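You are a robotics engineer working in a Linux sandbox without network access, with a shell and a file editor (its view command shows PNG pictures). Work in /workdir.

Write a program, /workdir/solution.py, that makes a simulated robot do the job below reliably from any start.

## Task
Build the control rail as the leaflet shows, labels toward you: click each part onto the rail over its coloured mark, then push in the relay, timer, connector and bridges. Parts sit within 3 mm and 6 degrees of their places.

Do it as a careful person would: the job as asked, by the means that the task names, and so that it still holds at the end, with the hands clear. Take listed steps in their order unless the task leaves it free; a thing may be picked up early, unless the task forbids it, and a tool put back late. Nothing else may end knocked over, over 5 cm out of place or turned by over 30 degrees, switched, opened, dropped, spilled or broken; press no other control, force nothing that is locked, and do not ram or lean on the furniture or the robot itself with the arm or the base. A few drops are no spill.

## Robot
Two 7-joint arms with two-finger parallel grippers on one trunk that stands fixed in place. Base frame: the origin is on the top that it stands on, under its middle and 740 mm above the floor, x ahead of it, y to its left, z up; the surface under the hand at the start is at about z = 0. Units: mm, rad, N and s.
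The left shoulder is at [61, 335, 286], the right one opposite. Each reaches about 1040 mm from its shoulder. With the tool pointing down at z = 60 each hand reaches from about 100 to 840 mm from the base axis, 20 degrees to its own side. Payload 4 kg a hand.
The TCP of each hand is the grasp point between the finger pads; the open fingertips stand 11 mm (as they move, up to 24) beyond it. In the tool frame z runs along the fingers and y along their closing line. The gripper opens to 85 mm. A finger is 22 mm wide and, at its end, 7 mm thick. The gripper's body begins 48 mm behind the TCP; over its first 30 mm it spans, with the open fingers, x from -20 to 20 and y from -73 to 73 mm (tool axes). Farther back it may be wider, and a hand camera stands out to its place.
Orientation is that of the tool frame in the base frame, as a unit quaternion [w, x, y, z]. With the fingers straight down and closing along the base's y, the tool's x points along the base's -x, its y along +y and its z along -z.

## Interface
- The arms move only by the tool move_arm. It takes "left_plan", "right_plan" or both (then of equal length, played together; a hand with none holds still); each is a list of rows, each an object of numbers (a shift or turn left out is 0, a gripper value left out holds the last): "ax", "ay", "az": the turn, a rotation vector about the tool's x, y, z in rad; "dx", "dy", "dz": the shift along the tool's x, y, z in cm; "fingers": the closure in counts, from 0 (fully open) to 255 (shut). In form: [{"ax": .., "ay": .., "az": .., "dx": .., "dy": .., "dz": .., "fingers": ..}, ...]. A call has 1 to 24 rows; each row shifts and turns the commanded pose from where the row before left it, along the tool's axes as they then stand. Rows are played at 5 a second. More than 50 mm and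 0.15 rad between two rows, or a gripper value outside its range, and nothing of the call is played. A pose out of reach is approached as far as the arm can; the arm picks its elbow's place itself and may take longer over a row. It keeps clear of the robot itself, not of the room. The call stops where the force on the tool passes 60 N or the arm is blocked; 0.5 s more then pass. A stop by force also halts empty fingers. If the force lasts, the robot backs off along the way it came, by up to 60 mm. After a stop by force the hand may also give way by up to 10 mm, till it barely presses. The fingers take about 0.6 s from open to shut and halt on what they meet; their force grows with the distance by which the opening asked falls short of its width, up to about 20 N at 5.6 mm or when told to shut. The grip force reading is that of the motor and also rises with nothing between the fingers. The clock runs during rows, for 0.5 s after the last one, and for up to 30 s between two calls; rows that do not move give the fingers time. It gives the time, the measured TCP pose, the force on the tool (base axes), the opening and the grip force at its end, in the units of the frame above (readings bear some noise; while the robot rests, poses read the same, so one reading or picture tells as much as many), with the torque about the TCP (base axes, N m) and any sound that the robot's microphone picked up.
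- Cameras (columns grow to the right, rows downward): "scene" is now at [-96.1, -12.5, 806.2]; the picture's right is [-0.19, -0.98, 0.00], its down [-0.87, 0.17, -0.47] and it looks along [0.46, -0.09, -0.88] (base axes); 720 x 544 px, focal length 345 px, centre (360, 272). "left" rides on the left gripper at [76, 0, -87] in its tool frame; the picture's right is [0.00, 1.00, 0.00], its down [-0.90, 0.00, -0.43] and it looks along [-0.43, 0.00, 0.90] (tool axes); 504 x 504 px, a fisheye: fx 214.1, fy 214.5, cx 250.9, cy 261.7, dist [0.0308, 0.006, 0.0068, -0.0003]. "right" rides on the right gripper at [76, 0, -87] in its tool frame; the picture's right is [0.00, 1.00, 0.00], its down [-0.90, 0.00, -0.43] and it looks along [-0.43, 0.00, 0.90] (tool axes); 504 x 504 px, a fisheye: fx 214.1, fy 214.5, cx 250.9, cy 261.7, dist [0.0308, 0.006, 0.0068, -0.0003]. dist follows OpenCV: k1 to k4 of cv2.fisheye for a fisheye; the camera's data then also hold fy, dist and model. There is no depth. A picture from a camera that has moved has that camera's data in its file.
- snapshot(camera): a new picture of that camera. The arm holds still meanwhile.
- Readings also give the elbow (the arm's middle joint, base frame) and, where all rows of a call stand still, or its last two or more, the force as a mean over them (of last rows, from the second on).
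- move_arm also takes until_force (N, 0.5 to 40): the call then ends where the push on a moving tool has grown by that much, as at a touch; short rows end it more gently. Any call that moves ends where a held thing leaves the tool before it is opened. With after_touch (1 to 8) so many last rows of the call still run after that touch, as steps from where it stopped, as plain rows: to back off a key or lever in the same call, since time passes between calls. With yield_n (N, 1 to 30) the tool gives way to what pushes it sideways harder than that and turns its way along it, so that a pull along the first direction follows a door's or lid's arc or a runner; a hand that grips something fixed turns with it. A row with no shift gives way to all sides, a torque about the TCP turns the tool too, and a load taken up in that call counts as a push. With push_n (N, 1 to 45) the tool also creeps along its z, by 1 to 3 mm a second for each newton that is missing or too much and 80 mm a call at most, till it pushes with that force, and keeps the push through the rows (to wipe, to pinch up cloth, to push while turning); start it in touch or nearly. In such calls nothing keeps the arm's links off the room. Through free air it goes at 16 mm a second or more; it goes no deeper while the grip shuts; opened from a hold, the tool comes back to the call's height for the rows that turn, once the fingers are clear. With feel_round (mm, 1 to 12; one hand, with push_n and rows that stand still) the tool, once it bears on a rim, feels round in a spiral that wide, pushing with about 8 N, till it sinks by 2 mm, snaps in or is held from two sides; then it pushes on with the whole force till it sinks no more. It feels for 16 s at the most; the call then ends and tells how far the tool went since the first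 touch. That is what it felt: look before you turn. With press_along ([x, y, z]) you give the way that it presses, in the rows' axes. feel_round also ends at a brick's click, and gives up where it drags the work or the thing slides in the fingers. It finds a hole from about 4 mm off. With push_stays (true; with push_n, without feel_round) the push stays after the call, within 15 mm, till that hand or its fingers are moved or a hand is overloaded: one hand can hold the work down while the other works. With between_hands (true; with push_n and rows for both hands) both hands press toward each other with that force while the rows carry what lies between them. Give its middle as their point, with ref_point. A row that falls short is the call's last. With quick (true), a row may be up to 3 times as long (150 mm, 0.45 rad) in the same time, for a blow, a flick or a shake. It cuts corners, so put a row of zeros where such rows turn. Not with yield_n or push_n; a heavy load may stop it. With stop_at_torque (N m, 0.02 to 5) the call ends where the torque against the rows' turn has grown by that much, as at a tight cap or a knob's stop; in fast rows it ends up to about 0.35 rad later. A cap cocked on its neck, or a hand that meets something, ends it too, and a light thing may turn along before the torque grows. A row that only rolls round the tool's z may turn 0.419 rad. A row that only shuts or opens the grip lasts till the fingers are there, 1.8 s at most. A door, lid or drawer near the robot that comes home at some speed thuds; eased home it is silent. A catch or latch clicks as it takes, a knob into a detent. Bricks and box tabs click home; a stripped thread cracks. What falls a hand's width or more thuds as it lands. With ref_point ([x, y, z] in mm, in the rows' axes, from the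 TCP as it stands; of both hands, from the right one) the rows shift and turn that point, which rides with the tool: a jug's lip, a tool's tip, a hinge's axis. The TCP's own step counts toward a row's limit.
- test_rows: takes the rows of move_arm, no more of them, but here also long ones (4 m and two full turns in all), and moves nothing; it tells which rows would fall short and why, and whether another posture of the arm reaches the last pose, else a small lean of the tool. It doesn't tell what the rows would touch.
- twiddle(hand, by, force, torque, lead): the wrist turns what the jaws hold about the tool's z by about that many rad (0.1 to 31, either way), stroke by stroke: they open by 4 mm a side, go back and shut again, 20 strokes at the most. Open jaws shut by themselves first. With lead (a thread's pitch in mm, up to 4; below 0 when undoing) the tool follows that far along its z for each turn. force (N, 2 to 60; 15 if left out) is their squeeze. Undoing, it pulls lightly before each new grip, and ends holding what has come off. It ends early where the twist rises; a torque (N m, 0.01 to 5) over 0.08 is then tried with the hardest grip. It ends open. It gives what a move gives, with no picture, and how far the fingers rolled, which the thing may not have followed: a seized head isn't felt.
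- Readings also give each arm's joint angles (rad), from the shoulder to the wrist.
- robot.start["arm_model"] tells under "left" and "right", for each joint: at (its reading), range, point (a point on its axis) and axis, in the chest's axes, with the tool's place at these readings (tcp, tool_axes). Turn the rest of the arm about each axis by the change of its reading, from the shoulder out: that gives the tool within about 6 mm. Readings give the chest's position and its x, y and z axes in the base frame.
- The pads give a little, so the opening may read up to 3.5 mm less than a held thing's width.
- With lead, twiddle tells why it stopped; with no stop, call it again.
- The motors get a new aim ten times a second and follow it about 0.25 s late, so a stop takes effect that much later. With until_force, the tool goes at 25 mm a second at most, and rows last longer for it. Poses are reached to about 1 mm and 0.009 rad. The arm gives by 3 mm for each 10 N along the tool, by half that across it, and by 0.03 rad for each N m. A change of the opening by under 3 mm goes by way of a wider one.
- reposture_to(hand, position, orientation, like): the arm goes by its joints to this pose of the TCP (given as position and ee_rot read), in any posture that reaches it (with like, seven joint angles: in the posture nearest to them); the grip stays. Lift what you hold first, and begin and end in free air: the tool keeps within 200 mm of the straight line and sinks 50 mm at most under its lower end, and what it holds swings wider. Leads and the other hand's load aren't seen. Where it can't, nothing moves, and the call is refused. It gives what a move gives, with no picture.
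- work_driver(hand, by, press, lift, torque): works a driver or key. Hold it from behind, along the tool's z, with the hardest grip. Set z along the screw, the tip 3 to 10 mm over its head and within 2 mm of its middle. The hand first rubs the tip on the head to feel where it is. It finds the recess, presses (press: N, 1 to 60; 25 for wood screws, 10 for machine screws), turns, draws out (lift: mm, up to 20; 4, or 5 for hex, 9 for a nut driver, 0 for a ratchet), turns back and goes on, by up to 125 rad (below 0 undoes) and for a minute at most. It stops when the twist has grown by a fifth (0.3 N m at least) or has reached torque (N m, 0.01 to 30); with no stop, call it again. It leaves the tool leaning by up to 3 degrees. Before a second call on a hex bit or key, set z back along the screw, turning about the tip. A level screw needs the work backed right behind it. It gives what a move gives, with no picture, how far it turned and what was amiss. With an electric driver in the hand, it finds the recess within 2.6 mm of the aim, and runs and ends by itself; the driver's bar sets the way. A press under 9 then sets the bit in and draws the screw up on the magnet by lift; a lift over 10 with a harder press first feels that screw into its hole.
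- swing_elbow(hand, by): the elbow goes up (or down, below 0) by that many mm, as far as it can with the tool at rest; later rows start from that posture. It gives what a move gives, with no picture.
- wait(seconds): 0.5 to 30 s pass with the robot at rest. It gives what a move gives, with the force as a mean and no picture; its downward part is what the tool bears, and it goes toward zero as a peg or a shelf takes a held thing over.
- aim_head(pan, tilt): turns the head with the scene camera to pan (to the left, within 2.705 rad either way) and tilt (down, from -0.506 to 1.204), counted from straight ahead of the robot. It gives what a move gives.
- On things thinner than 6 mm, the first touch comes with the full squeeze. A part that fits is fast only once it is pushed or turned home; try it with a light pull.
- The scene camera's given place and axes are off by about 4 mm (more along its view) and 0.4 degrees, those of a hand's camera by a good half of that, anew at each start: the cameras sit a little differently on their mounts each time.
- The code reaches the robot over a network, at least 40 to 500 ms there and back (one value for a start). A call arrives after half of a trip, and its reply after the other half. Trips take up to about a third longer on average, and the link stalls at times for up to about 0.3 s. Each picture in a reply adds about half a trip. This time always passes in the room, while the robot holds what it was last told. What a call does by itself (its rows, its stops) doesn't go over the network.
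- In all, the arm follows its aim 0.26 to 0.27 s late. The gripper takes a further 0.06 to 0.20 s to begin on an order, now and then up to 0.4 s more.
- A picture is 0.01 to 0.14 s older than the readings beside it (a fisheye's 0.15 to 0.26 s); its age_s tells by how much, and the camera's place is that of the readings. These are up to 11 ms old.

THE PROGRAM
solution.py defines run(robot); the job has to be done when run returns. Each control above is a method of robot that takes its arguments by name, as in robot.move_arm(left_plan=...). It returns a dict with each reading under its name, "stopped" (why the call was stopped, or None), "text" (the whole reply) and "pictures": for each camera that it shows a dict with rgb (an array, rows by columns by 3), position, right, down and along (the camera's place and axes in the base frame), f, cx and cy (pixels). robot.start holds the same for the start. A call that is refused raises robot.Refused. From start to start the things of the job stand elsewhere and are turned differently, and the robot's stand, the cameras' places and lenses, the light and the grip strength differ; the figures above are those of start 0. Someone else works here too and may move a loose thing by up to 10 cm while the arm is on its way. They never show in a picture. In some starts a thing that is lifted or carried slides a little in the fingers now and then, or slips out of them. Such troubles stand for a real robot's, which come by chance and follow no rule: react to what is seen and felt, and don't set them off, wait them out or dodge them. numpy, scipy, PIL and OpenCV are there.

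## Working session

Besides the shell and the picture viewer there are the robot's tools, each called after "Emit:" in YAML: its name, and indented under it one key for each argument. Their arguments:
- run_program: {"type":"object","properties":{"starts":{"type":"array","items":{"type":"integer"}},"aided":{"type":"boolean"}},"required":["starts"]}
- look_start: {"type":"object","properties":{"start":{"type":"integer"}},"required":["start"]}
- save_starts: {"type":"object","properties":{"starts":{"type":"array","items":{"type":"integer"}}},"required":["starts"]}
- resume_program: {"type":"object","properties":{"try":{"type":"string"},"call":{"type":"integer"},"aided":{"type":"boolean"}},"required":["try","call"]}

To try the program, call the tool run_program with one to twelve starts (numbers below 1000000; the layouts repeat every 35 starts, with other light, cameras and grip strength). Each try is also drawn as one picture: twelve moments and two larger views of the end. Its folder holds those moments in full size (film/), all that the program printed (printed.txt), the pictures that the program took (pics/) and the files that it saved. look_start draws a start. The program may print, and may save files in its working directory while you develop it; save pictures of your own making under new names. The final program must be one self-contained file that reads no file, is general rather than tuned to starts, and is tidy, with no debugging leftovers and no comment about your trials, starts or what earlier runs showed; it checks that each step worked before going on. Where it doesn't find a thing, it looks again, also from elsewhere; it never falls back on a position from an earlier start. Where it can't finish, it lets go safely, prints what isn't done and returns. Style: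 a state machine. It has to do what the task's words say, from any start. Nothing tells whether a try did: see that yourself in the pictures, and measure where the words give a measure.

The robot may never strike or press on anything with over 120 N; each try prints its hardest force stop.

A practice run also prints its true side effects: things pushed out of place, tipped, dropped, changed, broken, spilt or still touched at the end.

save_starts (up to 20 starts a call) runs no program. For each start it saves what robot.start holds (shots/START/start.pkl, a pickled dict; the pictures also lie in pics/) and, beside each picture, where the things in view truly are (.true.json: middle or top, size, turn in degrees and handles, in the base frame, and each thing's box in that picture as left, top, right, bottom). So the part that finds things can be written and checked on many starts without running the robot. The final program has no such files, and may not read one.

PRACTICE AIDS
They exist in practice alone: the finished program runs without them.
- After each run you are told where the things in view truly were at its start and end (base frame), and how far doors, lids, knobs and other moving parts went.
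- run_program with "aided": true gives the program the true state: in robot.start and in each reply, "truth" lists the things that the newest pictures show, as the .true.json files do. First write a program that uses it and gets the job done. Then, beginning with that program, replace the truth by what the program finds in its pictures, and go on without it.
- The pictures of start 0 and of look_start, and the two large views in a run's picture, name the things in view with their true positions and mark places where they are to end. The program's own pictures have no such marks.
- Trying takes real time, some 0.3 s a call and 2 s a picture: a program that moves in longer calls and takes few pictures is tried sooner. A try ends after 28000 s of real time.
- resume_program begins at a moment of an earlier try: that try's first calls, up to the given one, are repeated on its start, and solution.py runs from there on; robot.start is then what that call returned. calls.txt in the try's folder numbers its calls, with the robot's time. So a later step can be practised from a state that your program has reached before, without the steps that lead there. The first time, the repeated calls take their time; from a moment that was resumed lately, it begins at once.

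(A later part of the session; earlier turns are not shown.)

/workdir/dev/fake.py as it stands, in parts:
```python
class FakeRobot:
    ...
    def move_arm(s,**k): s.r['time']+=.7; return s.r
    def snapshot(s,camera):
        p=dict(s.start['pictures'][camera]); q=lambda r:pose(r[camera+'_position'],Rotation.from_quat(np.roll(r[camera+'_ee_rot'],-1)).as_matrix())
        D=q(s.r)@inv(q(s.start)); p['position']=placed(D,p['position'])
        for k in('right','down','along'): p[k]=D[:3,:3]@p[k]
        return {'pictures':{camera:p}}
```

```bash
cd /workdir; cat > solution.py <<'E'
import numpy as np
from scipy.spatial.transform import Rotation
def run(robot):
    seen, counts = {}, []
    def note(reply):
        counts.append(len(reply.get('truth') or []))
        for t in reply.get('truth') or []:
            if any(k in t['name'] for k in ('orange', 'yellow', 'connector', 'socket', 'supply')):
                seen[t['name']] = (t.get('centre'), t.get('yaw'), t.get('tilt'))
        return reply
    r = robot.start
    hand = min(('left', 'right'), key=lambda h: abs(r[h + '_position'][0] - 310) + abs(r[h + '_position'][1] + 230))
    other = 'left' if hand == 'right' else 'right'
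    print(hand, r['left_position'], r['right_position'])
    robot.aim_head(pan=0., tilt=-.5)
    note(robot.snapshot(camera='scene'))
    robot.move_arm(**{other + '_plan': [dict(ay=-.14)] * 7})
    note(robot.snapshot(camera=other))
    R = Rotation.from_quat(np.roll(r[hand + '_ee_rot'], -1)).as_matrix()
    for k in range(12):
        d = R.T @ np.array([0, 3.5, 0])
        robot.move_arm(**{hand + '_plan': [dict(dx=d[0] / 2, dy=d[1] / 2, dz=d[2] / 2)] * 2})
        note(robot.snapshot(camera=hand))
        if len(seen) == 6:
            break
    print(counts)
    for k, v in seen.items():
        print(k, v)
E
```

```text
(no output)
```

Emit:
resume_program:
  try: "035_start3507"
  call: 950
  aided: true

```text
start 3507: the program ran to its end; ended at 1628 s after 20 calls; force stops 0; side effects: none; picture: runs/038_start3507/film.png
truly, at the start (base frame, mm): red bridge middle [508.0, 206.0, 5.0], turned -131.0 degrees; red bridge middle [183.0, 152.0, 5.0], turned -70.0 degrees; blue bridge middle [294.0, 256.0, 5.0], turned 6.0 degrees; power supply middle [153.0, -394.0, 28.0], turned -97.0 degrees; circuit breaker middle [321.0, -614.0, 32.0], turned 171.0 degrees; black relay socket middle [203.0, -296.0, 14.0], turned -9.0 degrees; teal timer socket middle [426.0, -177.0, 14.0], turned 49.0 degrees; grey rail terminal middle [571.0, 122.0, 23.0], turned 1.0 degrees; grey rail terminal middle [167.0, -82.0, 23.0], turned -167.0 degrees; grey rail terminal middle [126.0, -40.0, 23.0], turned 163.0 degrees; grey rail terminal middle [222.0, 126.0, 23.0], turned -170.0 degrees; blue rail terminal middle [80.0, 57.0, 23.0], turned -124.0 degrees; blue rail terminal middle [168.0, 256.0, 23.0], turned 147.0 degrees; green rail terminal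 middle [516.0, 59.0, 23.0], turned -89.0 degrees; green rail terminal middle [495.0, 96.0, 23.0], turned 96.0 degrees; end stop middle [277.0, 299.0, 19.0], turned -129.0 degrees
truly, at the end (base frame, mm): red bridge middle [310.0, -185.0, 62.0], turned 90.0 degrees; power supply middle [310.0, -88.0, 42.0], turned -90.0 degrees; circuit breaker middle [310.0, -118.0, 45.0], turned -90.0 degrees; black relay socket middle [310.0, -138.0, 28.0], turned -90.0 degrees; teal timer socket middle [310.0, -160.0, 28.0], turned 90.0 degrees; grey rail terminal middle [310.0, -178.0, 37.0], turned -90.0 degrees; grey rail terminal middle [310.0, -190.0, 37.0], turned -90.0 degrees; grey rail terminal middle [310.0, -203.0, 37.0], turned 90.0 degrees; blue rail terminal middle [310.0, -240.0, 37.0], turned 90.0 degrees; green rail terminal middle [310.0, -265.0, 37.0], turned -90.0 degrees; green rail terminal middle [310.0, -252.0, 37.0], turned 90.0 degrees; end stop middle [310.0, -276.0, 33.0], turned 90.0 degrees; orange relay middle [310.0, -138.0, 52.0], turned 90.0 degrees; yellow timer middle [310.0, -160.0, 52.0], turned 90.0 degrees; green connector middle [294.0, -88.0, 75.0], turned 89.0 degrees; terminal rack middle [340.0, 118.0, 8.0], turned -90.0 degrees
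left [308.9, -232.6, 172.6] [311.3, -588.5, 290.5]
[16, 16, 16, 16, 16, 16, 16, 16, 16, 16]
power supply ([310.0, -88.0, 42.0], -90.0, 0)
black relay socket ([310.0, -138.0, 28.0], -90.0, 0)
teal timer socket ([310.0, -160.0, 28.0], 90.0, 0)
orange relay ([310.0, -138.0, 52.0], 90.0, 0)
yellow timer ([310.0, -160.0, 52.0], 90.0, 0)
green connector ([294.0, -88.0, 75.0], 89.0, 0)
```

```bash
cd /workdir; cp solution.py dev/probe_plugs.py; cp final_v2.py solution.py
```

```text
(no output)
```

```bash
cd /workdir; cp dev/probe_plugs.py solution.py
```

```text
(no output)
```

Emit:
resume_program:
  try: "035_start3508"
  call: 873
  aided: true

```text
start 3508: the program ran to its end; ended at 1302 s after 18 calls; force stops 0; side effects: none; picture: runs/039_start3508/film.png
truly, at the start (base frame, mm): red bridge middle [177.0, 49.0, 5.0], turned -85.0 degrees; red bridge middle [477.0, 70.0, 5.0], turned 169.0 degrees; blue bridge middle [339.0, 281.0, 5.0], turned 106.0 degrees; power supply middle [415.0, -305.0, 28.0], turned -175.0 degrees; circuit breaker middle [369.0, -607.0, 32.0], turned 166.0 degrees; black relay socket middle [454.0, -594.0, 14.0], turned -81.0 degrees; teal timer socket middle [390.0, -488.0, 18.0], turned -91.0 degrees; grey rail terminal middle [206.0, 294.0, 23.0], turned 160.0 degrees; grey rail terminal middle [119.0, 75.0, 23.0], turned 76.0 degrees; grey rail terminal middle [442.0, 291.0, 23.0], turned -87.0 degrees; grey rail terminal middle [544.0, 126.0, 23.0], turned 105.0 degrees; blue rail terminal middle [412.0, -135.0, 23.0], turned 161.0 degrees; blue rail terminal middle [114.0, 207.0, 23.0], turned 103.0 degrees; green rail terminal middle [127.0, -75.0, 23.0], turned 2.0 degrees; green rail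 terminal middle [453.0, -32.0, 23.0], turned -69.0 degrees; end stop middle [257.0, 272.0, 19.0], turned -50.0 degrees
truly, at the end (base frame, mm): red bridge middle [310.0, -184.0, 62.0], turned 90.0 degrees; red bridge middle [310.0, -209.0, 62.0], turned -90.0 degrees; power supply middle [310.0, -88.0, 42.0], turned -90.0 degrees; circuit breaker middle [310.0, -118.0, 45.0], turned -90.0 degrees; black relay socket middle [310.0, -138.0, 28.0], turned -90.0 degrees; teal timer socket middle [310.0, -161.0, 28.0], turned -90.0 degrees; grey rail terminal middle [310.0, -215.0, 37.0], turned 90.0 degrees; grey rail terminal middle [310.0, -203.0, 37.0], turned 90.0 degrees; grey rail terminal middle [310.0, -178.0, 37.0], turned -90.0 degrees; grey rail terminal middle [310.0, -190.0, 37.0], turned 90.0 degrees; blue rail terminal middle [310.0, -228.0, 37.0], turned 90.0 degrees; blue rail terminal middle [310.0, -240.0, 37.0], turned 90.0 degrees; orange relay middle [310.0, -138.0, 51.0], turned -90.0 degrees; yellow timer middle [310.0, -161.0, 52.0], turned 90.0 degrees; green connector middle [294.0, -88.0, 75.0], turned 90.0 degrees; terminal rack middle [340.0, 118.0, 8.0], turned -90.0 degrees
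left [308.8, -232.2, 173.8] [311.0, -589.1, 290.4]
[16, 16, 16, 16, 16, 16, 16, 16, 16]
power supply ([310.0, -88.0, 42.0], -90.0, 0)
black relay socket ([310.0, -138.0, 28.0], -90.0, 0)
teal timer socket ([310.0, -161.0, 28.0], -90.0, 0)
orange relay ([310.0, -138.0, 51.0], -90.0, 0)
yellow timer ([310.0, -161.0, 52.0], 90.0, 0)
green connector ([294.0, -88.0, 75.0], 90.0, 1)
```

```bash
cd /workdir; cp final_v2.py solution.py; cmp solution.py runs/035_start3508/solution.py && echo restored
```

```text
restored
```

Emit:
run_program:
  starts: [3511,3512,3513,3514,3515,3516,3517,3518,3519,3520,3521,3522]

```text
start 3511: the program ran to its end; ended at 1426 s after 918 calls; force stops 0; side effects: none; picture: runs/040_start3511/film.png
truly, at the start (base frame, mm): red bridge middle [525.0, 257.0, 5.0], turned 136.0 degrees; red bridge middle [443.0, 229.0, 5.0], turned -123.0 degrees; blue bridge middle [459.0, 40.0, 5.0], turned 176.0 degrees; power supply middle [571.0, -447.0, 28.0], turned 15.0 degrees; circuit breaker middle [487.0, -565.0, 32.0], turned -22.0 degrees; black relay socket middle [343.0, -642.0, 14.0], turned 27.0 degrees; teal timer socket middle [145.0, -402.0, 14.0], turned 136.0 degrees; grey rail terminal middle [515.0, 160.0, 23.0], turned -143.0 degrees; grey rail terminal middle [96.0, -41.0, 23.0], turned -37.0 degrees; grey rail terminal middle [176.0, 252.0, 23.0], turned -148.0 degrees; grey rail terminal middle [166.0, -15.0, 23.0], turned 167.0 degrees; blue rail terminal middle [240.0, 247.0, 23.0], turned 120.0 degrees; blue rail terminal middle [512.0, 86.0, 23.0], turned 172.0 degrees; green rail terminal middle [211.0, -135.0, 23.0], turned -173.0 degrees; green rail terminal middle [373.0, 259.0, 23.0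], turned 78.0 degrees; end stop middle [70.0, 151.0, 19.0], turned 83.0 degrees
truly, at the end (base frame, mm): red bridge middle [310.0, -185.0, 62.0], turned 90.0 degrees; red bridge middle [310.0, -209.0, 62.0], turned 90.0 degrees; blue bridge middle [311.0, -233.0, 62.0], turned 90.0 degrees; power supply middle [310.0, -88.0, 42.0], turned -90.0 degrees; circuit breaker middle [310.0, -118.0, 45.0], turned -90.0 degrees; black relay socket middle [310.0, -138.0, 28.0], turned -90.0 degrees; teal timer socket middle [310.0, -160.0, 28.0], turned 90.0 degrees; grey rail terminal middle [310.0, -178.0, 37.0], turned -89.0 degrees; grey rail terminal middle [310.0, -190.0, 37.0], turned -90.0 degrees; grey rail terminal middle [310.0, -215.0, 37.0], turned 90.0 degrees; grey rail terminal middle [310.0, -203.0, 37.0], turned 90.0 degrees; blue rail terminal middle [310.0, -240.0, 37.0], turned 90.0 degrees; blue rail terminal middle [310.0, -228.0, 37.0], turned 90.0 degrees; green rail terminal middle [310.0, -252.0, 37.0], turned 90.0 degrees; green rail terminal middle [310.0, -265.0, 37.0], turned 90.0 degrees; end stop middle [310.0, -276.0, 33.0], turned 89.0 degrees
The control rail is built.

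start 3512: the program ran to its end; ended at 1953 s after 1173 calls; force stops 0; side effects: none; picture: runs/040_start3512/film.png
truly, at the start (base frame, mm): red bridge middle [72.0, 191.0, 5.0], turned -77.0 degrees; red bridge middle [137.0, 270.0, 5.0], turned -162.0 degrees; blue bridge middle [337.0, 105.0, 5.0], turned 73.0 degrees; power supply middle [421.0, -102.0, 28.0], turned -9.0 degrees; circuit breaker middle [466.0, -364.0, 32.0], turned -3.0 degrees; black relay socket middle [139.0, -129.0, 14.0], turned -144.0 degrees; teal timer socket middle [217.0, -514.0, 14.0], turned -68.0 degrees; grey rail terminal middle [309.0, 419.0, 23.0], turned -53.0 degrees; grey rail terminal middle [99.0, 109.0, 23.0], turned 21.0 degrees; grey rail terminal middle [513.0, 177.0, 23.0], turned -17.0 degrees; grey rail terminal middle [169.0, 86.0, 23.0], turned -88.0 degrees; blue rail terminal middle [248.0, 359.0, 23.0], turned 131.0 degrees; blue rail terminal middle [533.0, 322.0, 23.0], turned -57.0 degrees; green rail terminal middle [199.0, -23.0, 23.0], turned -154.0 degrees; green rail terminal middle [152.0, 201.0, 23.0], turned 175.0 degrees; end stop middle [449.0, 22.0, 19.0], turned 134.0 degrees
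truly, at the end (base frame, mm): red bridge middle [311.0, -84.0, 62.0], turned 90.0 degrees; red bridge middle [310.0, -109.0, 62.0], turned 90.0 degrees; blue bridge middle [311.0, -133.0, 62.0], turned 90.0 degrees; power supply middle [310.0, 12.0, 42.0], turned -90.0 degrees; circuit breaker middle [310.0, -18.0, 45.0], turned -90.0 degrees; black relay socket middle [310.0, -38.0, 28.0], turned -90.0 degrees; teal timer socket middle [310.0, -60.0, 28.0], turned -90.0 degrees; grey rail terminal middle [310.0, -115.0, 37.0], turned -90.0 degrees; grey rail terminal middle [310.0, -78.0, 37.0], turned -90.0 degrees; grey rail terminal middle [310.0, -90.0, 37.0], turned -90.0 degrees; grey rail terminal middle [310.0, -103.0, 37.0], turned 89.0 degrees; blue rail terminal middle [310.0, -140.0, 37.0], turned -90.0 degrees; blue rail terminal middle [310.0, -127.0, 37.0], turned -90.0 degrees; green rail terminal middle [310.0, -152.0, 37.0], turned -90.0 degrees; green rail terminal middle [310.0, -165.0, 37.0], turned 90.0 degrees; end stop middle [310.0, -176.0, 33.0], turned -90.0 degrees
Setback: the left hand was stopped on its way up: stopped in row 3 (left hand): the held thing left the tool; the commanded pose is now the measured one.
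Setback: the left arm was stopped: stopped (left hand): the held thing left the tool; the commanded pose is now the measured one.
Setback: the black socket is not where it was.
Setback: the grey terminal has slipped from the grip.
Setback: the grey terminal has slid in the hand.
Setback: the right arm was stopped: stopped (right hand): the held thing left the tool; the commanded pose is now the measured one.
Setback: the timer has slipped from the grip.
Setback: the fingers closed to 0 mm on the red bridge.
The control rail is built.

start 3513: the program ran to its end; ended at 1727 s after 1016 calls; force stops 0; side effects: none; picture: runs/040_start3513/film.png
truly, at the start (base frame, mm): red bridge middle [111.0, -22.0, 5.0], turned 171.0 degrees; red bridge middle [151.0, 29.0, 5.0], turned -123.0 degrees; blue bridge middle [195.0, 158.0, 5.0], turned 55.0 degrees; power supply middle [428.0, -72.0, 28.0], turned 76.0 degrees; circuit breaker middle [100.0, -191.0, 32.0], turned -126.0 degrees; black relay socket middle [505.0, -468.0, 14.0], turned 123.0 degrees; teal timer socket middle [481.0, -399.0, 14.0], turned -36.0 degrees; grey rail terminal middle [408.0, 290.0, 27.0], turned -90.0 degrees; grey rail terminal middle [148.0, 218.0, 23.0], turned -89.0 degrees; grey rail terminal middle [174.0, 367.0, 23.0], turned -20.0 degrees; grey rail terminal middle [345.0, 358.0, 23.0], turned -135.0 degrees; blue rail terminal middle [428.0, 51.0, 23.0], turned 125.0 degrees; blue rail terminal middle [601.0, 242.0, 23.0], turned -105.0 degrees; green rail terminal middle [132.0, 285.0, 23.0], turned 0.0 degrees; green rail terminal middle [495.0, 238.0, 23.0], turned 152.0 degrees; end stop middle [209.0, 86.0, 19.0], turned -95.0 degrees
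truly, at the end (base frame, mm): red bridge middle [309.0, -109.0, 62.0], turned 90.0 degrees; red bridge middle [309.0, -84.0, 62.0], turned 90.0 degrees; blue bridge middle [309.0, -134.0, 62.0], turned 90.0 degrees; power supply middle [310.0, 12.0, 42.0], turned -90.0 degrees; circuit breaker middle [310.0, -18.0, 45.0], turned -90.0 degrees; black relay socket middle [310.0, -38.0, 28.0], turned -90.0 degrees; teal timer socket middle [310.0, -60.0, 28.0], turned -90.0 degrees; grey rail terminal middle [310.0, -78.0, 37.0], turned -90.0 degrees; grey rail terminal middle [310.0, -103.0, 37.0], turned -90.0 degrees; grey rail terminal middle [310.0, -115.0, 37.0], turned 90.0 degrees; grey rail terminal middle [310.0, -90.0, 37.0], turned -90.0 degrees; blue rail terminal middle [310.0, -140.0, 37.0], turned 90.0 degrees; blue rail terminal middle [310.0, -127.0, 37.0], turned -90.0 degrees; green rail terminal middle [310.0, -165.0, 37.0], turned -90.0 degrees; green rail terminal middle [310.0, -152.0, 37.0], turned -90.0 degrees; end stop middle [310.0, -176.0, 33.0], turned -90.0 degrees
Setback: the left hand was stopped on its way up: stopped in row 5 (left hand): the held thing left the tool; the commanded pose is now the measured one.
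Setback: the power supply has slid in the hand.
Setback: the right arm finds no way to [131. 284. 112.].
Setback: the relay has slid in the hand.
Setback: the fingers closed to 0 mm on the red bridge.
The control rail is built.

start 3514: the program ran to its end; ended at 1700 s after 1069 calls; force stops 0; side effects: none; picture: runs/040_start3514/film.png
truly, at the start (base frame, mm): red bridge middle [500.0, 418.0, 5.0], turned 85.0 degrees; red bridge middle [487.0, 306.0, 5.0], turned 95.0 degrees; blue bridge middle [183.0, 476.0, 5.0], turned -40.0 degrees; power supply middle [98.0, -87.0, 28.0], turned 14.0 degrees; circuit breaker middle [493.0, -318.0, 32.0], turned -28.0 degrees; black relay socket middle [409.0, 84.0, 14.0], turned 19.0 degrees; teal timer socket middle [435.0, -49.0, 14.0], turned 68.0 degrees; grey rail terminal middle [389.0, 509.0, 23.0], turned -153.0 degrees; grey rail terminal middle [179.0, 13.0, 23.0], turned 138.0 degrees; grey rail terminal middle [560.0, 298.0, 23.0], turned -10.0 degrees; grey rail terminal middle [150.0, 184.0, 23.0], turned 104.0 degrees; blue rail terminal middle [618.0, 381.0, 23.0], turned 133.0 degrees; blue rail terminal middle [351.0, 206.0, 23.0], turned -95.0 degrees; green rail terminal middle [385.0, 444.0, 23.0], turned -136.0 degrees; green rail terminal middle [326.0, 513.0, 23.0], turned 108.0 degrees; end stop middle [167.0, 379.0, 19.0], turned 59.0 degrees
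truly, at the end (base frame, mm): red bridge middle [310.0, -9.0, 62.0], turned 90.0 degrees; red bridge middle [310.0, 15.0, 62.0], turned 90.0 degrees; blue bridge middle [309.0, -34.0, 62.0], turned 90.0 degrees; power supply middle [310.0, 112.0, 42.0], turned -90.0 degrees; circuit breaker middle [310.0, 82.0, 45.0], turned -90.0 degrees; black relay socket middle [310.0, 61.0, 28.0], turned 90.0 degrees; teal timer socket middle [310.0, 39.0, 28.0], turned 90.0 degrees; grey rail terminal middle [310.0, -3.0, 37.0], turned 90.0 degrees; grey rail terminal middle [310.0, 22.0, 37.0], turned 90.0 degrees; grey rail terminal middle [310.0, 10.0, 37.0], turned -90.0 degrees; grey rail terminal middle [310.0, -15.0, 37.0], turned 90.0 degrees; blue rail terminal middle [310.0, -40.0, 37.0], turned 91.0 degrees; blue rail terminal middle [310.0, -28.0, 37.0], turned -90.0 degrees; green rail terminal middle [310.0, -52.0, 37.0], turned 90.0 degrees; green rail terminal middle [310.0, -65.0, 37.0], turned -89.0 degrees; end stop middle [310.0, -76.0, 33.0], turned 90.0 degrees
Setback: the left arm was stopped: stopped (left hand): the held thing left the tool; the commanded pose is now the measured one.
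Setback: the grey terminal is not where it was.
Setback: the end stop has slid in the hand.
Setback: the left arm was stopped: stopped (left hand): the held thing left the tool; the commanded pose is now the measured one.
Setback: the board has moved.
The control rail is built.

start 3515: the program ran to its end; ended at 1336 s after 892 calls; force stops 0; side effects: none; picture: runs/040_start3515/film.png
truly, at the start (base frame, mm): red bridge middle [236.0, 377.0, 5.0], turned -118.0 degrees; red bridge middle [487.0, 181.0, 5.0], turned 124.0 degrees; blue bridge middle [588.0, 256.0, 5.0], turned -52.0 degrees; power supply middle [413.0, -118.0, 28.0], turned 10.0 degrees; circuit breaker middle [423.0, -502.0, 32.0], turned 160.0 degrees; black relay socket middle [319.0, -526.0, 14.0], turned -73.0 degrees; teal timer socket middle [188.0, -172.0, 14.0], turned -58.0 degrees; grey rail terminal middle [191.0, 98.0, 23.0], turned -106.0 degrees; grey rail terminal middle [119.0, 218.0, 23.0], turned -41.0 degrees; grey rail terminal middle [47.0, 74.0, 23.0], turned -169.0 degrees; grey rail terminal middle [322.0, 182.0, 27.0], turned -90.0 degrees; blue rail terminal middle [190.0, 306.0, 23.0], turned -66.0 degrees; blue rail terminal middle [322.0, 290.0, 27.0], turned -90.0 degrees; green rail terminal middle [423.0, 52.0, 23.0], turned -139.0 degrees; green rail terminal middle [404.0, 388.0, 23.0], turned 115.0 degrees; end stop middle [146.0, 40.0, 19.0], turned 149.0 degrees
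truly, at the end (base frame, mm): red bridge middle [311.0, -109.0, 62.0], turned 90.0 degrees; red bridge middle [310.0, -85.0, 62.0], turned 90.0 degrees; blue bridge middle [311.0, -134.0, 62.0], turned 90.0 degrees; power supply middle [310.0, 12.0, 42.0], turned -90.0 degrees; circuit breaker middle [310.0, -18.0, 45.0], turned -90.0 degrees; black relay socket middle [310.0, -38.0, 28.0], turned -90.0 degrees; teal timer socket middle [310.0, -61.0, 28.0], turned -90.0 degrees; grey rail terminal middle [310.0, -90.0, 37.0], turned -90.0 degrees; grey rail terminal middle [310.0, -103.0, 37.0], turned -90.0 degrees; grey rail terminal middle [310.0, -115.0, 37.0], turned -90.0 degrees; grey rail terminal middle [310.0, -78.0, 37.0], turned -90.0 degrees; blue rail terminal middle [310.0, -140.0, 37.0], turned -90.0 degrees; blue rail terminal middle [310.0, -128.0, 37.0], turned -90.0 degrees; green rail terminal middle [310.0, -165.0, 37.0], turned -90.0 degrees; green rail terminal middle [310.0, -152.0, 37.0], turned 89.0 degrees; end stop middle [310.0, -176.0, 33.0], turned 90.0 degrees
The control rail is built.

start 3516: the program ran to its end; ended at 1435 s after 900 calls; force stops 0; side effects: none; picture: runs/040_start3516/film.png
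truly, at the start (base frame, mm): red bridge middle [554.0, 269.0, 5.0], turned -154.0 degrees; red bridge middle [128.0, 108.0, 5.0], turned -119.0 degrees; blue bridge middle [437.0, 106.0, 5.0], turned 35.0 degrees; power supply middle [424.0, -100.0, 28.0], turned 119.0 degrees; circuit breaker middle [278.0, -511.0, 32.0], turned -35.0 degrees; black relay socket middle [142.0, -274.0, 14.0], turned -169.0 degrees; teal timer socket middle [348.0, -468.0, 14.0], turned 120.0 degrees; grey rail terminal middle [290.0, 433.0, 23.0], turned 86.0 degrees; grey rail terminal middle [121.0, -10.0, 23.0], turned -50.0 degrees; grey rail terminal middle [545.0, 226.0, 23.0], turned -87.0 degrees; grey rail terminal middle [421.0, -8.0, 23.0], turned 57.0 degrees; blue rail terminal middle [385.0, 439.0, 23.0], turned -112.0 degrees; blue rail terminal middle [118.0, 179.0, 23.0], turned 38.0 degrees; green rail terminal middle [555.0, 403.0, 23.0], turned 38.0 degrees; green rail terminal middle [458.0, 166.0, 23.0], turned -175.0 degrees; end stop middle [207.0, 116.0, 19.0], turned 95.0 degrees
truly, at the end (base frame, mm): red bridge middle [310.0, -59.0, 62.0], turned 90.0 degrees; red bridge middle [310.0, -35.0, 62.0], turned 90.0 degrees; blue bridge middle [310.0, -83.0, 62.0], turned 90.0 degrees; power supply middle [310.0, 62.0, 42.0], turned -90.0 degrees; circuit breaker middle [310.0, 32.0, 45.0], turned -90.0 degrees; black relay socket middle [310.0, 12.0, 28.0], turned -91.0 degrees; teal timer socket middle [310.0, -10.0, 28.0], turned 90.0 degrees; grey rail terminal middle [310.0, -65.0, 37.0], turned -90.0 degrees; grey rail terminal middle [310.0, -53.0, 37.0], turned -90.0 degrees; grey rail terminal middle [310.0, -40.0, 37.0], turned -90.0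 degrees; grey rail terminal middle [310.0, -28.0, 37.0], turned 90.0 degrees; blue rail terminal middle [310.0, -77.0, 37.0], turned 90.0 degrees; blue rail terminal middle [310.0, -90.0, 37.0], turned 90.0 degrees; green rail terminal middle [310.0, -115.0, 37.0], turned -90.0 degrees; green rail terminal middle [310.0, -102.0, 37.0], turned 90.0 degrees; end stop middle [310.0, -126.0, 33.0], turned 90.0 degrees
Setback: the relay has slid in the hand.
Setback: the fingers closed to 0 mm on the red bridge.
The control rail is built.

start 3517: the program ran to its end; ended at 1475 s after 929 calls; force stops 0; side effects: none; picture: runs/040_start3517/film.png
truly, at the start (base frame, mm): red bridge middle [465.0, 267.0, 5.0], turned 11.0 degrees; red bridge middle [165.0, -44.0, 5.0], turned -180.0 degrees; blue bridge middle [448.0, -16.0, 5.0], turned 111.0 degrees; power supply middle [452.0, -165.0, 28.0], turned -100.0 degrees; circuit breaker middle [255.0, -548.0, 32.0], turned 11.0 degrees; black relay socket middle [166.0, -194.0, 14.0], turned 153.0 degrees; teal timer socket middle [449.0, -485.0, 14.0], turned -18.0 degrees; grey rail terminal middle [92.0, 143.0, 23.0], turned -179.0 degrees; grey rail terminal middle [515.0, 249.0, 23.0], turned 133.0 degrees; grey rail terminal middle [153.0, 30.0, 23.0], turned -34.0 degrees; grey rail terminal middle [334.0, 327.0, 23.0], turned 97.0 degrees; blue rail terminal middle [180.0, 123.0, 23.0], turned -175.0 degrees; blue rail terminal middle [464.0, -91.0, 23.0], turned 16.0 degrees; green rail terminal middle [161.0, 279.0, 23.0], turned 63.0 degrees; green rail terminal middle [199.0, 349.0, 23.0], turned -169.0 degrees; end stop middle [477.0, 322.0, 19.0], turned 72.0 degrees
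truly, at the end (base frame, mm): red bridge middle [310.0, -109.0, 62.0], turned 90.0 degrees; red bridge middle [310.0, -85.0, 62.0], turned 90.0 degrees; blue bridge middle [310.0, -134.0, 62.0], turned -90.0 degrees; power supply middle [310.0, 12.0, 42.0], turned -90.0 degrees; circuit breaker middle [310.0, -18.0, 45.0], turned -90.0 degrees; black relay socket middle [310.0, -38.0, 28.0], turned 90.0 degrees; teal timer socket middle [310.0, -60.0, 28.0], turned -90.0 degrees; grey rail terminal middle [310.0, -90.0, 37.0], turned 90.0 degrees; grey rail terminal middle [310.0, -103.0, 37.0], turned -90.0 degrees; grey rail terminal middle [310.0, -78.0, 37.0], turned -90.0 degrees; grey rail terminal middle [310.0, -115.0, 37.0], turned 90.0 degrees; blue rail terminal middle [310.0, -140.0, 37.0], turned 90.0 degrees; blue rail terminal middle [310.0, -128.0, 37.0], turned 90.0 degrees; green rail terminal middle [310.0, -165.0, 37.0], turned 90.0 degrees; green rail terminal middle [310.0, -152.0, 37.0], turned 90.0 degrees; end stop middle [310.0, -176.0, 33.0], turned 89.0 degrees
Setback: the grey terminal has slid in the hand.
Setback: the blue bridge has slipped from the grip.
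The control rail is built.

start 3518: the program ran to its end; ended at 1562 s after 1020 calls; force stops 0; side effects: none; picture: runs/040_start3518/film.png
truly, at the start (base frame, mm): red bridge middle [436.0, 173.0, 5.0], turned 78.0 degrees; red bridge middle [165.0, 476.0, 5.0], turned 97.0 degrees; blue bridge middle [219.0, 323.0, 5.0], turned -180.0 degrees; power supply middle [435.0, 20.0, 28.0], turned 41.0 degrees; circuit breaker middle [196.0, -307.0, 32.0], turned -72.0 degrees; black relay socket middle [517.0, -274.0, 14.0], turned 135.0 degrees; teal timer socket middle [88.0, -130.0, 14.0], turned -166.0 degrees; grey rail terminal middle [313.0, 587.0, 23.0], turned -140.0 degrees; grey rail terminal middle [544.0, 365.0, 23.0], turned 106.0 degrees; grey rail terminal middle [511.0, 414.0, 23.0], turned 100.0 degrees; grey rail terminal middle [483.0, 512.0, 23.0], turned 2.0 degrees; blue rail terminal middle [402.0, 591.0, 23.0], turned -176.0 degrees; blue rail terminal middle [213.0, 257.0, 23.0], turned 21.0 degrees; green rail terminal middle [455.0, 117.0, 23.0], turned 169.0 degrees; green rail terminal middle [233.0, 594.0, 23.0], turned -68.0 degrees; end stop middle [183.0, 190.0, 19.0], turned 56.0 degrees
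truly, at the end (base frame, mm): red bridge middle [310.0, 116.0, 62.0], turned 90.0 degrees; red bridge middle [309.0, 90.0, 62.0], turned 90.0 degrees; blue bridge middle [309.0, 66.0, 62.0], turned 90.0 degrees; power supply middle [310.0, 212.0, 42.0], turned -90.0 degrees; circuit breaker middle [310.0, 182.0, 45.0], turned -90.0 degrees; black relay socket middle [310.0, 162.0, 28.0], turned 90.0 degrees; teal timer socket middle [310.0, 140.0, 28.0], turned -90.0 degrees; grey rail terminal middle [310.0, 85.0, 37.0], turned 90.0 degrees; grey rail terminal middle [310.0, 122.0, 37.0], turned 90.0 degrees; grey rail terminal middle [310.0, 110.0, 37.0], turned 90.0 degrees; grey rail terminal middle [310.0, 97.0, 37.0], turned -90.0 degrees; blue rail terminal middle [310.0, 72.0, 37.0], turned 90.0 degrees; blue rail terminal middle [310.0, 60.0, 37.0], turned -90.0 degrees; green rail terminal middle [310.0, 48.0, 37.0], turned 90.0 degrees; green rail terminal middle [310.0, 35.0, 37.0], turned 90.0 degrees; end stop middle [310.0, 24.0, 33.0], turned 89.0 degrees
Setback: the left arm finds no way to [ 198. -312.  110.].
Setback: the left arm finds no way to [ 198. -312.  110.].
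Setback: the left arm finds no way to [ 196. -307.  110.].
Setback: the left arm finds no way to [ 198. -312.  110.].
Setback: the left arm finds no way to [ 196. -307.  110.].
Setback: the left arm finds no way to [ 198. -312.  110.].
Setback: the timer has slid in the hand.
Setback: the fingers closed to 0 mm on the red bridge.
The control rail is built.

start 3519: the program ran to its end; ended at 535 s after 279 calls; force stops 0; side effects: none; picture: runs/040_start3519/film.png
truly, at the start (base frame, mm): red bridge middle [197.0, -138.0, 5.0], turned 145.0 degrees; red bridge middle [215.0, -76.0, 5.0], turned -93.0 degrees; blue bridge middle [92.0, 170.0, 5.0], turned -127.0 degrees; power supply middle [479.0, -428.0, 28.0], turned 114.0 degrees; circuit breaker middle [464.0, -500.0, 32.0], turned -18.0 degrees; black relay socket middle [385.0, -450.0, 18.0], turned -90.0 degrees; teal timer socket middle [148.0, -307.0, 14.0], turned -154.0 degrees; grey rail terminal middle [456.0, 251.0, 23.0], turned -97.0 degrees; grey rail terminal middle [55.0, 99.0, 23.0], turned -138.0 degrees; grey rail terminal middle [145.0, 68.0, 23.0], turned -34.0 degrees; grey rail terminal middle [358.0, 331.0, 23.0], turned 59.0 degrees; blue rail terminal middle [134.0, -62.0, 23.0], turned 6.0 degrees; blue rail terminal middle [322.0, 190.0, 27.0], turned -90.0 degrees; green rail terminal middle [491.0, 133.0, 23.0], turned -14.0 degrees; green rail terminal middle [437.0, -62.0, 23.0], turned 127.0 degrees; end stop middle [168.0, -50.0, 19.0], turned -5.0 degrees
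truly, at the end (base frame, mm): red bridge middle [197.0, -138.0, 5.0], turned 145.0 degrees; red bridge middle [215.0, -76.0, 5.0], turned -93.0 degrees; blue bridge middle [92.0, 170.0, 5.0], turned -127.0 degrees; power supply middle [310.0, -88.0, 42.0], turned -90.0 degrees; circuit breaker middle [310.0, -118.0, 45.0], turned -90.0 degrees; black relay socket middle [310.0, -138.0, 28.0], turned -90.0 degrees; teal timer socket middle [532.0, -636.0, 14.0], turned -45.0 degrees; grey rail terminal middle [456.0, 251.0, 23.0], turned -97.0 degrees; grey rail terminal middle [55.0, 99.0, 23.0], turned -138.0 degrees; grey rail terminal middle [145.0, 68.0, 23.0], turned -34.0 degrees; grey rail terminal middle [358.0, 331.0, 23.0], turned 59.0 degrees; blue rail terminal middle [134.0, -62.0, 23.0], turned 6.0 degrees; blue rail terminal middle [322.0, 190.0, 27.0], turned -90.0 degrees; green rail terminal middle [491.0, 133.0, 23.0], turned -14.0 degrees; green rail terminal middle [437.0, -62.0, 23.0], turned 127.0 degrees; end stop middle [168.0, -50.0, 19.0], turned -5.0 degrees
Setback: something is in the way of the teal socket.
Setback: something is in the way of the teal socket.
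Setback: something is in the way of the teal socket.
Setback: something is in the way of the teal socket.
Setback: something is in the way of the teal socket.
Setback: something is in the way of the teal socket.
Setback: something is in the way of the teal socket.
Setback: something is in the way of the teal socket.
Setback: something is in the way of the teal socket.
Setback: something is in the way of the teal socket.
Setback: something is in the way of the teal socket.
Setback: something is in the way of the teal socket.
Setback: something is in the way of the teal socket.
Setback: something is in the way of the teal socket.
Setback: something is in the way of the teal socket.
Not done: not fitted: teal socket, grey terminal, grey terminal, grey terminal, grey terminal, blue terminal, blue terminal, green terminal, green terminal, end stop, relay, timer, connector, red bridge, red bridge, blue bridge.

start 3520: the program ran to its end; ended at 1413 s after 964 calls; force stops 0; side effects: none; picture: runs/040_start3520/film.png
truly, at the start (base frame, mm): red bridge middle [261.0, 262.0, 5.0], turned -32.0 degrees; red bridge middle [445.0, 232.0, 5.0], turned 94.0 degrees; blue bridge middle [202.0, -26.0, 5.0], turned -32.0 degrees; power supply middle [347.0, -664.0, 28.0], turned 40.0 degrees; circuit breaker middle [422.0, -271.0, 32.0], turned 107.0 degrees; black relay socket middle [480.0, -469.0, 14.0], turned -70.0 degrees; teal timer socket middle [79.0, -460.0, 14.0], turned 92.0 degrees; grey rail terminal middle [148.0, 250.0, 23.0], turned -11.0 degrees; grey rail terminal middle [107.0, 168.0, 23.0], turned -86.0 degrees; grey rail terminal middle [515.0, 136.0, 23.0], turned -80.0 degrees; grey rail terminal middle [458.0, 283.0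, 23.0], turned -61.0 degrees; blue rail terminal middle [510.0, 91.0, 23.0], turned -108.0 degrees; blue rail terminal middle [107.0, -12.0, 23.0], turned 88.0 degrees; green rail terminal middle [462.0, -181.0, 23.0], turned -134.0 degrees; green rail terminal middle [400.0, -95.0, 23.0], turned 160.0 degrees; end stop middle [127.0, 21.0, 19.0], turned -83.0 degrees
truly, at the end (base frame, mm): red bridge middle [310.0, -184.0, 62.0], turned 90.0 degrees; red bridge middle [311.0, -208.0, 62.0], turned -90.0 degrees; blue bridge middle [310.0, -234.0, 62.0], turned 90.0 degrees; power supply middle [310.0, -88.0, 42.0], turned -90.0 degrees; circuit breaker middle [310.0, -118.0, 45.0], turned -90.0 degrees; black relay socket middle [310.0, -138.0, 28.0], turned -90.0 degrees; teal timer socket middle [310.0, -160.0, 28.0], turned 90.0 degrees; grey rail terminal middle [310.0, -215.0, 37.0], turned -90.0 degrees; grey rail terminal middle [310.0, -203.0, 37.0], turned -91.0 degrees; grey rail terminal middle [310.0, -190.0, 37.0], turned -91.0 degrees; grey rail terminal middle [310.0, -178.0, 37.0], turned -90.0 degrees; blue rail terminal middle [310.0, -228.0, 37.0], turned 90.0 degrees; blue rail terminal middle [310.0, -240.0, 37.0], turned 90.0 degrees; green rail terminal middle [310.0, -265.0, 37.0], turned -90.0 degrees; green rail terminal middle [310.0, -252.0, 37.0], turned 89.0 degrees; end stop middle [310.0, -276.0, 33.0], turned 89.0 degrees
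Setback: the relay has slid in the hand.
Setback: the right arm was stopped: stopped (right hand): the held thing left the tool; the commanded pose is now the measured one.
Setback: the right hand was stopped on its way up: stopped in row 5 (right hand): the held thing left the tool; the commanded pose is now the measured one.
The control rail is built.

start 3521: the program ran to its end; ended at 1780 s after 1181 calls; force stops 0; side effects: none; picture: runs/040_start3521/film.png
truly, at the start (base frame, mm): red bridge middle [393.0, 391.0, 16.0], turned -180.0 degrees; red bridge middle [433.0, 156.0, 5.0], turned -129.0 degrees; blue bridge middle [242.0, 460.0, 5.0], turned -102.0 degrees; power supply middle [422.0, -66.0, 28.0], turned 76.0 degrees; circuit breaker middle [146.0, -268.0, 32.0], turned 136.0 degrees; black relay socket middle [161.0, -356.0, 14.0], turned -93.0 degrees; teal timer socket middle [385.0, -292.0, 18.0], turned -90.0 degrees; grey rail terminal middle [544.0, 277.0, 23.0], turned 100.0 degrees; grey rail terminal middle [159.0, 384.0, 23.0], turned 47.0 degrees; grey rail terminal middle [73.0, 141.0, 23.0], turned 34.0 degrees; grey rail terminal middle [321.0, 487.0, 23.0], turned 42.0 degrees; blue rail terminal middle [404.0, 93.0, 23.0], turned -174.0 degrees; blue rail terminal middle [139.0, 67.0, 23.0], turned -30.0 degrees; green rail terminal middle [590.0, 399.0, 23.0], turned -98.0 degrees; green rail terminal middle [422.0, 442.0, 23.0], turned 61.0 degrees; end stop middle [566.0, 318.0, 19.0], turned -87.0 degrees
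truly, at the end (base frame, mm): red bridge middle [311.0, 16.0, 62.0], turned -90.0 degrees; red bridge middle [310.0, -9.0, 62.0], turned -90.0 degrees; blue bridge middle [310.0, -34.0, 62.0], turned 90.0 degrees; power supply middle [310.0, 112.0, 42.0], turned -90.0 degrees; circuit breaker middle [310.0, 82.0, 45.0], turned -90.0 degrees; black relay socket middle [310.0, 61.0, 28.0], turned 90.0 degrees; teal timer socket middle [310.0, 39.0, 28.0], turned 90.0 degrees; grey rail terminal middle [310.0, 22.0, 37.0], turned 90.0 degrees; grey rail terminal middle [310.0, -15.0, 37.0], turned -89.0 degrees; grey rail terminal middle [310.0, 10.0, 37.0], turned 90.0 degrees; grey rail terminal middle [310.0, -3.0, 37.0], turned 90.0 degrees; blue rail terminal middle [310.0, -27.0, 37.0], turned 90.0 degrees; blue rail terminal middle [310.0, -40.0, 37.0], turned -90.0 degrees; green rail terminal middle [310.0, -52.0, 37.0], turned -90.0 degrees; green rail terminal middle [310.0, -65.0, 37.0], turned -91.0 degrees; end stop middle [310.0, -76.0, 33.0], turned -90.0 degrees
Setback: the fingers closed to 0 mm on the black socket.
Setback: the left arm finds no way to [ 186. -290.  110.].
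Setback: the green terminal has slid in the hand.
Setback: the green terminal has slid in the hand.
Setback: the left hand was stopped on its way up: stopped in row 5 (left hand): the held thing left the tool; the commanded pose is now the measured one.
Setback: the right arm was stopped: stopped (right hand): the held thing left the tool; the commanded pose is now the measured one.
Setback: the left hand did not get to [451.  87.  30.]: stopped in row 3 (left hand): the force on the tool changed by as much as was asked; the commanded pose now lies on the row's line, as far along as the tool got.
Setback: the right arm was stopped: stopped (right hand): the held thing left the tool; the commanded pose is now the measured one.
The control rail is built.

start 3522: the program ran to its end; ended at 1871 s after 1142 calls; force stops 0; side effects: none; picture: runs/040_start3522/film.png
truly, at the start (base frame, mm): red bridge middle [215.0, -72.0, 5.0], turned -101.0 degrees; red bridge middle [239.0, 296.0, 5.0], turned -62.0 degrees; blue bridge middle [279.0, 253.0, 5.0], turned -81.0 degrees; power supply middle [393.0, -426.0, 32.0], turned -85.0 degrees; circuit breaker middle [222.0, -364.0, 32.0], turned -24.0 degrees; black relay socket middle [121.0, -468.0, 14.0], turned -36.0 degrees; teal timer socket middle [437.0, -221.0, 14.0], turned -78.0 degrees; grey rail terminal middle [539.0, 51.0, 23.0], turned 119.0 degrees; grey rail terminal middle [216.0, -8.0, 23.0], turned -172.0 degrees; grey rail terminal middle [158.0, -109.0, 23.0], turned 26.0 degrees; grey rail terminal middle [429.0, -158.0, 23.0], turned -161.0 degrees; blue rail terminal middle [73.0, 163.0, 23.0], turned 46.0 degrees; blue rail terminal middle [373.0, 326.0, 23.0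], turned 150.0 degrees; green rail terminal middle [74.0, -69.0, 23.0], turned -117.0 degrees; green rail terminal middle [155.0, -198.0, 23.0], turned -26.0 degrees; end stop middle [396.0, 276.0, 19.0], turned 89.0 degrees
truly, at the end (base frame, mm): red bridge middle [309.0, -184.0, 62.0], turned 90.0 degrees; red bridge middle [310.0, -209.0, 62.0], turned 90.0 degrees; blue bridge middle [310.0, -234.0, 62.0], turned 90.0 degrees; power supply middle [310.0, -88.0, 42.0], turned -90.0 degrees; circuit breaker middle [310.0, -118.0, 45.0], turned -90.0 degrees; black relay socket middle [310.0, -138.0, 28.0], turned -90.0 degrees; teal timer socket middle [310.0, -161.0, 28.0], turned -90.0 degrees; grey rail terminal middle [310.0, -215.0, 37.0], turned -91.0 degrees; grey rail terminal middle [310.0, -190.0, 37.0], turned -90.0 degrees; grey rail terminal middle [310.0, -178.0, 37.0], turned 90.0 degrees; grey rail terminal middle [310.0, -203.0, 37.0], turned -90.0 degrees; blue rail terminal middle [310.0, -240.0, 37.0], turned 90.0 degrees; blue rail terminal middle [310.0, -227.0, 37.0], turned 90.0 degrees; green rail terminal middle [310.0, -252.0, 37.0], turned -90.0 degrees; green rail terminal middle [310.0, -265.0, 37.0], turned -90.0 degrees; end stop middle [310.0, -276.0, 33.0], turned 90.0 degrees
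Setback: the right hand did not get to [309. -89. 129.]: stopped in row 1 (right hand): the held thing left the tool; the commanded pose is now the measured one.
Setback: the power supply has slipped from the grip.
Setback: the right arm finds no way to [500. 140. 139.].
Setback: something is in the way of the black socket.
Setback: something is in the way of the black socket.
Setback: something is in the way of the black socket.
Setback: the right arm was stopped: stopped (right hand): the held thing left the tool; the commanded pose is now the measured one.
Setback: the grey terminal has slid in the hand.
Setback: the grey terminal has slid in the hand.
Setback: the fingers closed to 0 mm on the red bridge.
The control rail is built.
```

```bash
cd /workdir && ls && ls runs | tail -15 && ls runs/040_start3519 && cmp solution.py final_v2.py && echo same && cat runs/040_start3519/printed.txt | tail -40
```

```text
bak
bak_src_0345
bak_src_2051
bak_src_2205
bak_src_2340
data
dev
final_v1.py
final_v2.py
pics
runs
shots
solution.py
src
start0
tab.py
v
037_start3507
038_start3507
039_start3508
040_start3511
040_start3512
040_start3513
040_start3514
040_start3515
040_start3516
040_start3517
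040_start3518
040_start3519
040_start3520
040_start3521
040_start3522
calls.txt
film
film.png
pics
printed.txt
solution.py
same
Setback: something is in the way of the teal socket.
Setback: something is in the way of the teal socket.
Setback: something is in the way of the teal socket.
Setback: something is in the way of the teal socket.
Setback: something is in the way of the teal socket.
Setback: something is in the way of the teal socket.
Setback: something is in the way of the teal socket.
Setback: something is in the way of the teal socket.
Setback: something is in the way of the teal socket.
Setback: something is in the way of the teal socket.
Setback: something is in the way of the teal socket.
Setback: something is in the way of the teal socket.
Setback: something is in the way of the teal socket.
Setback: something is in the way of the teal socket.
Setback: something is in the way of the teal socket.
Not done: not fitted: teal socket, grey terminal, grey terminal, grey terminal, grey terminal, blue terminal, blue terminal, green terminal, green terminal, end stop, relay, timer, connector, red bridge, red bridge, blue bridge.
```

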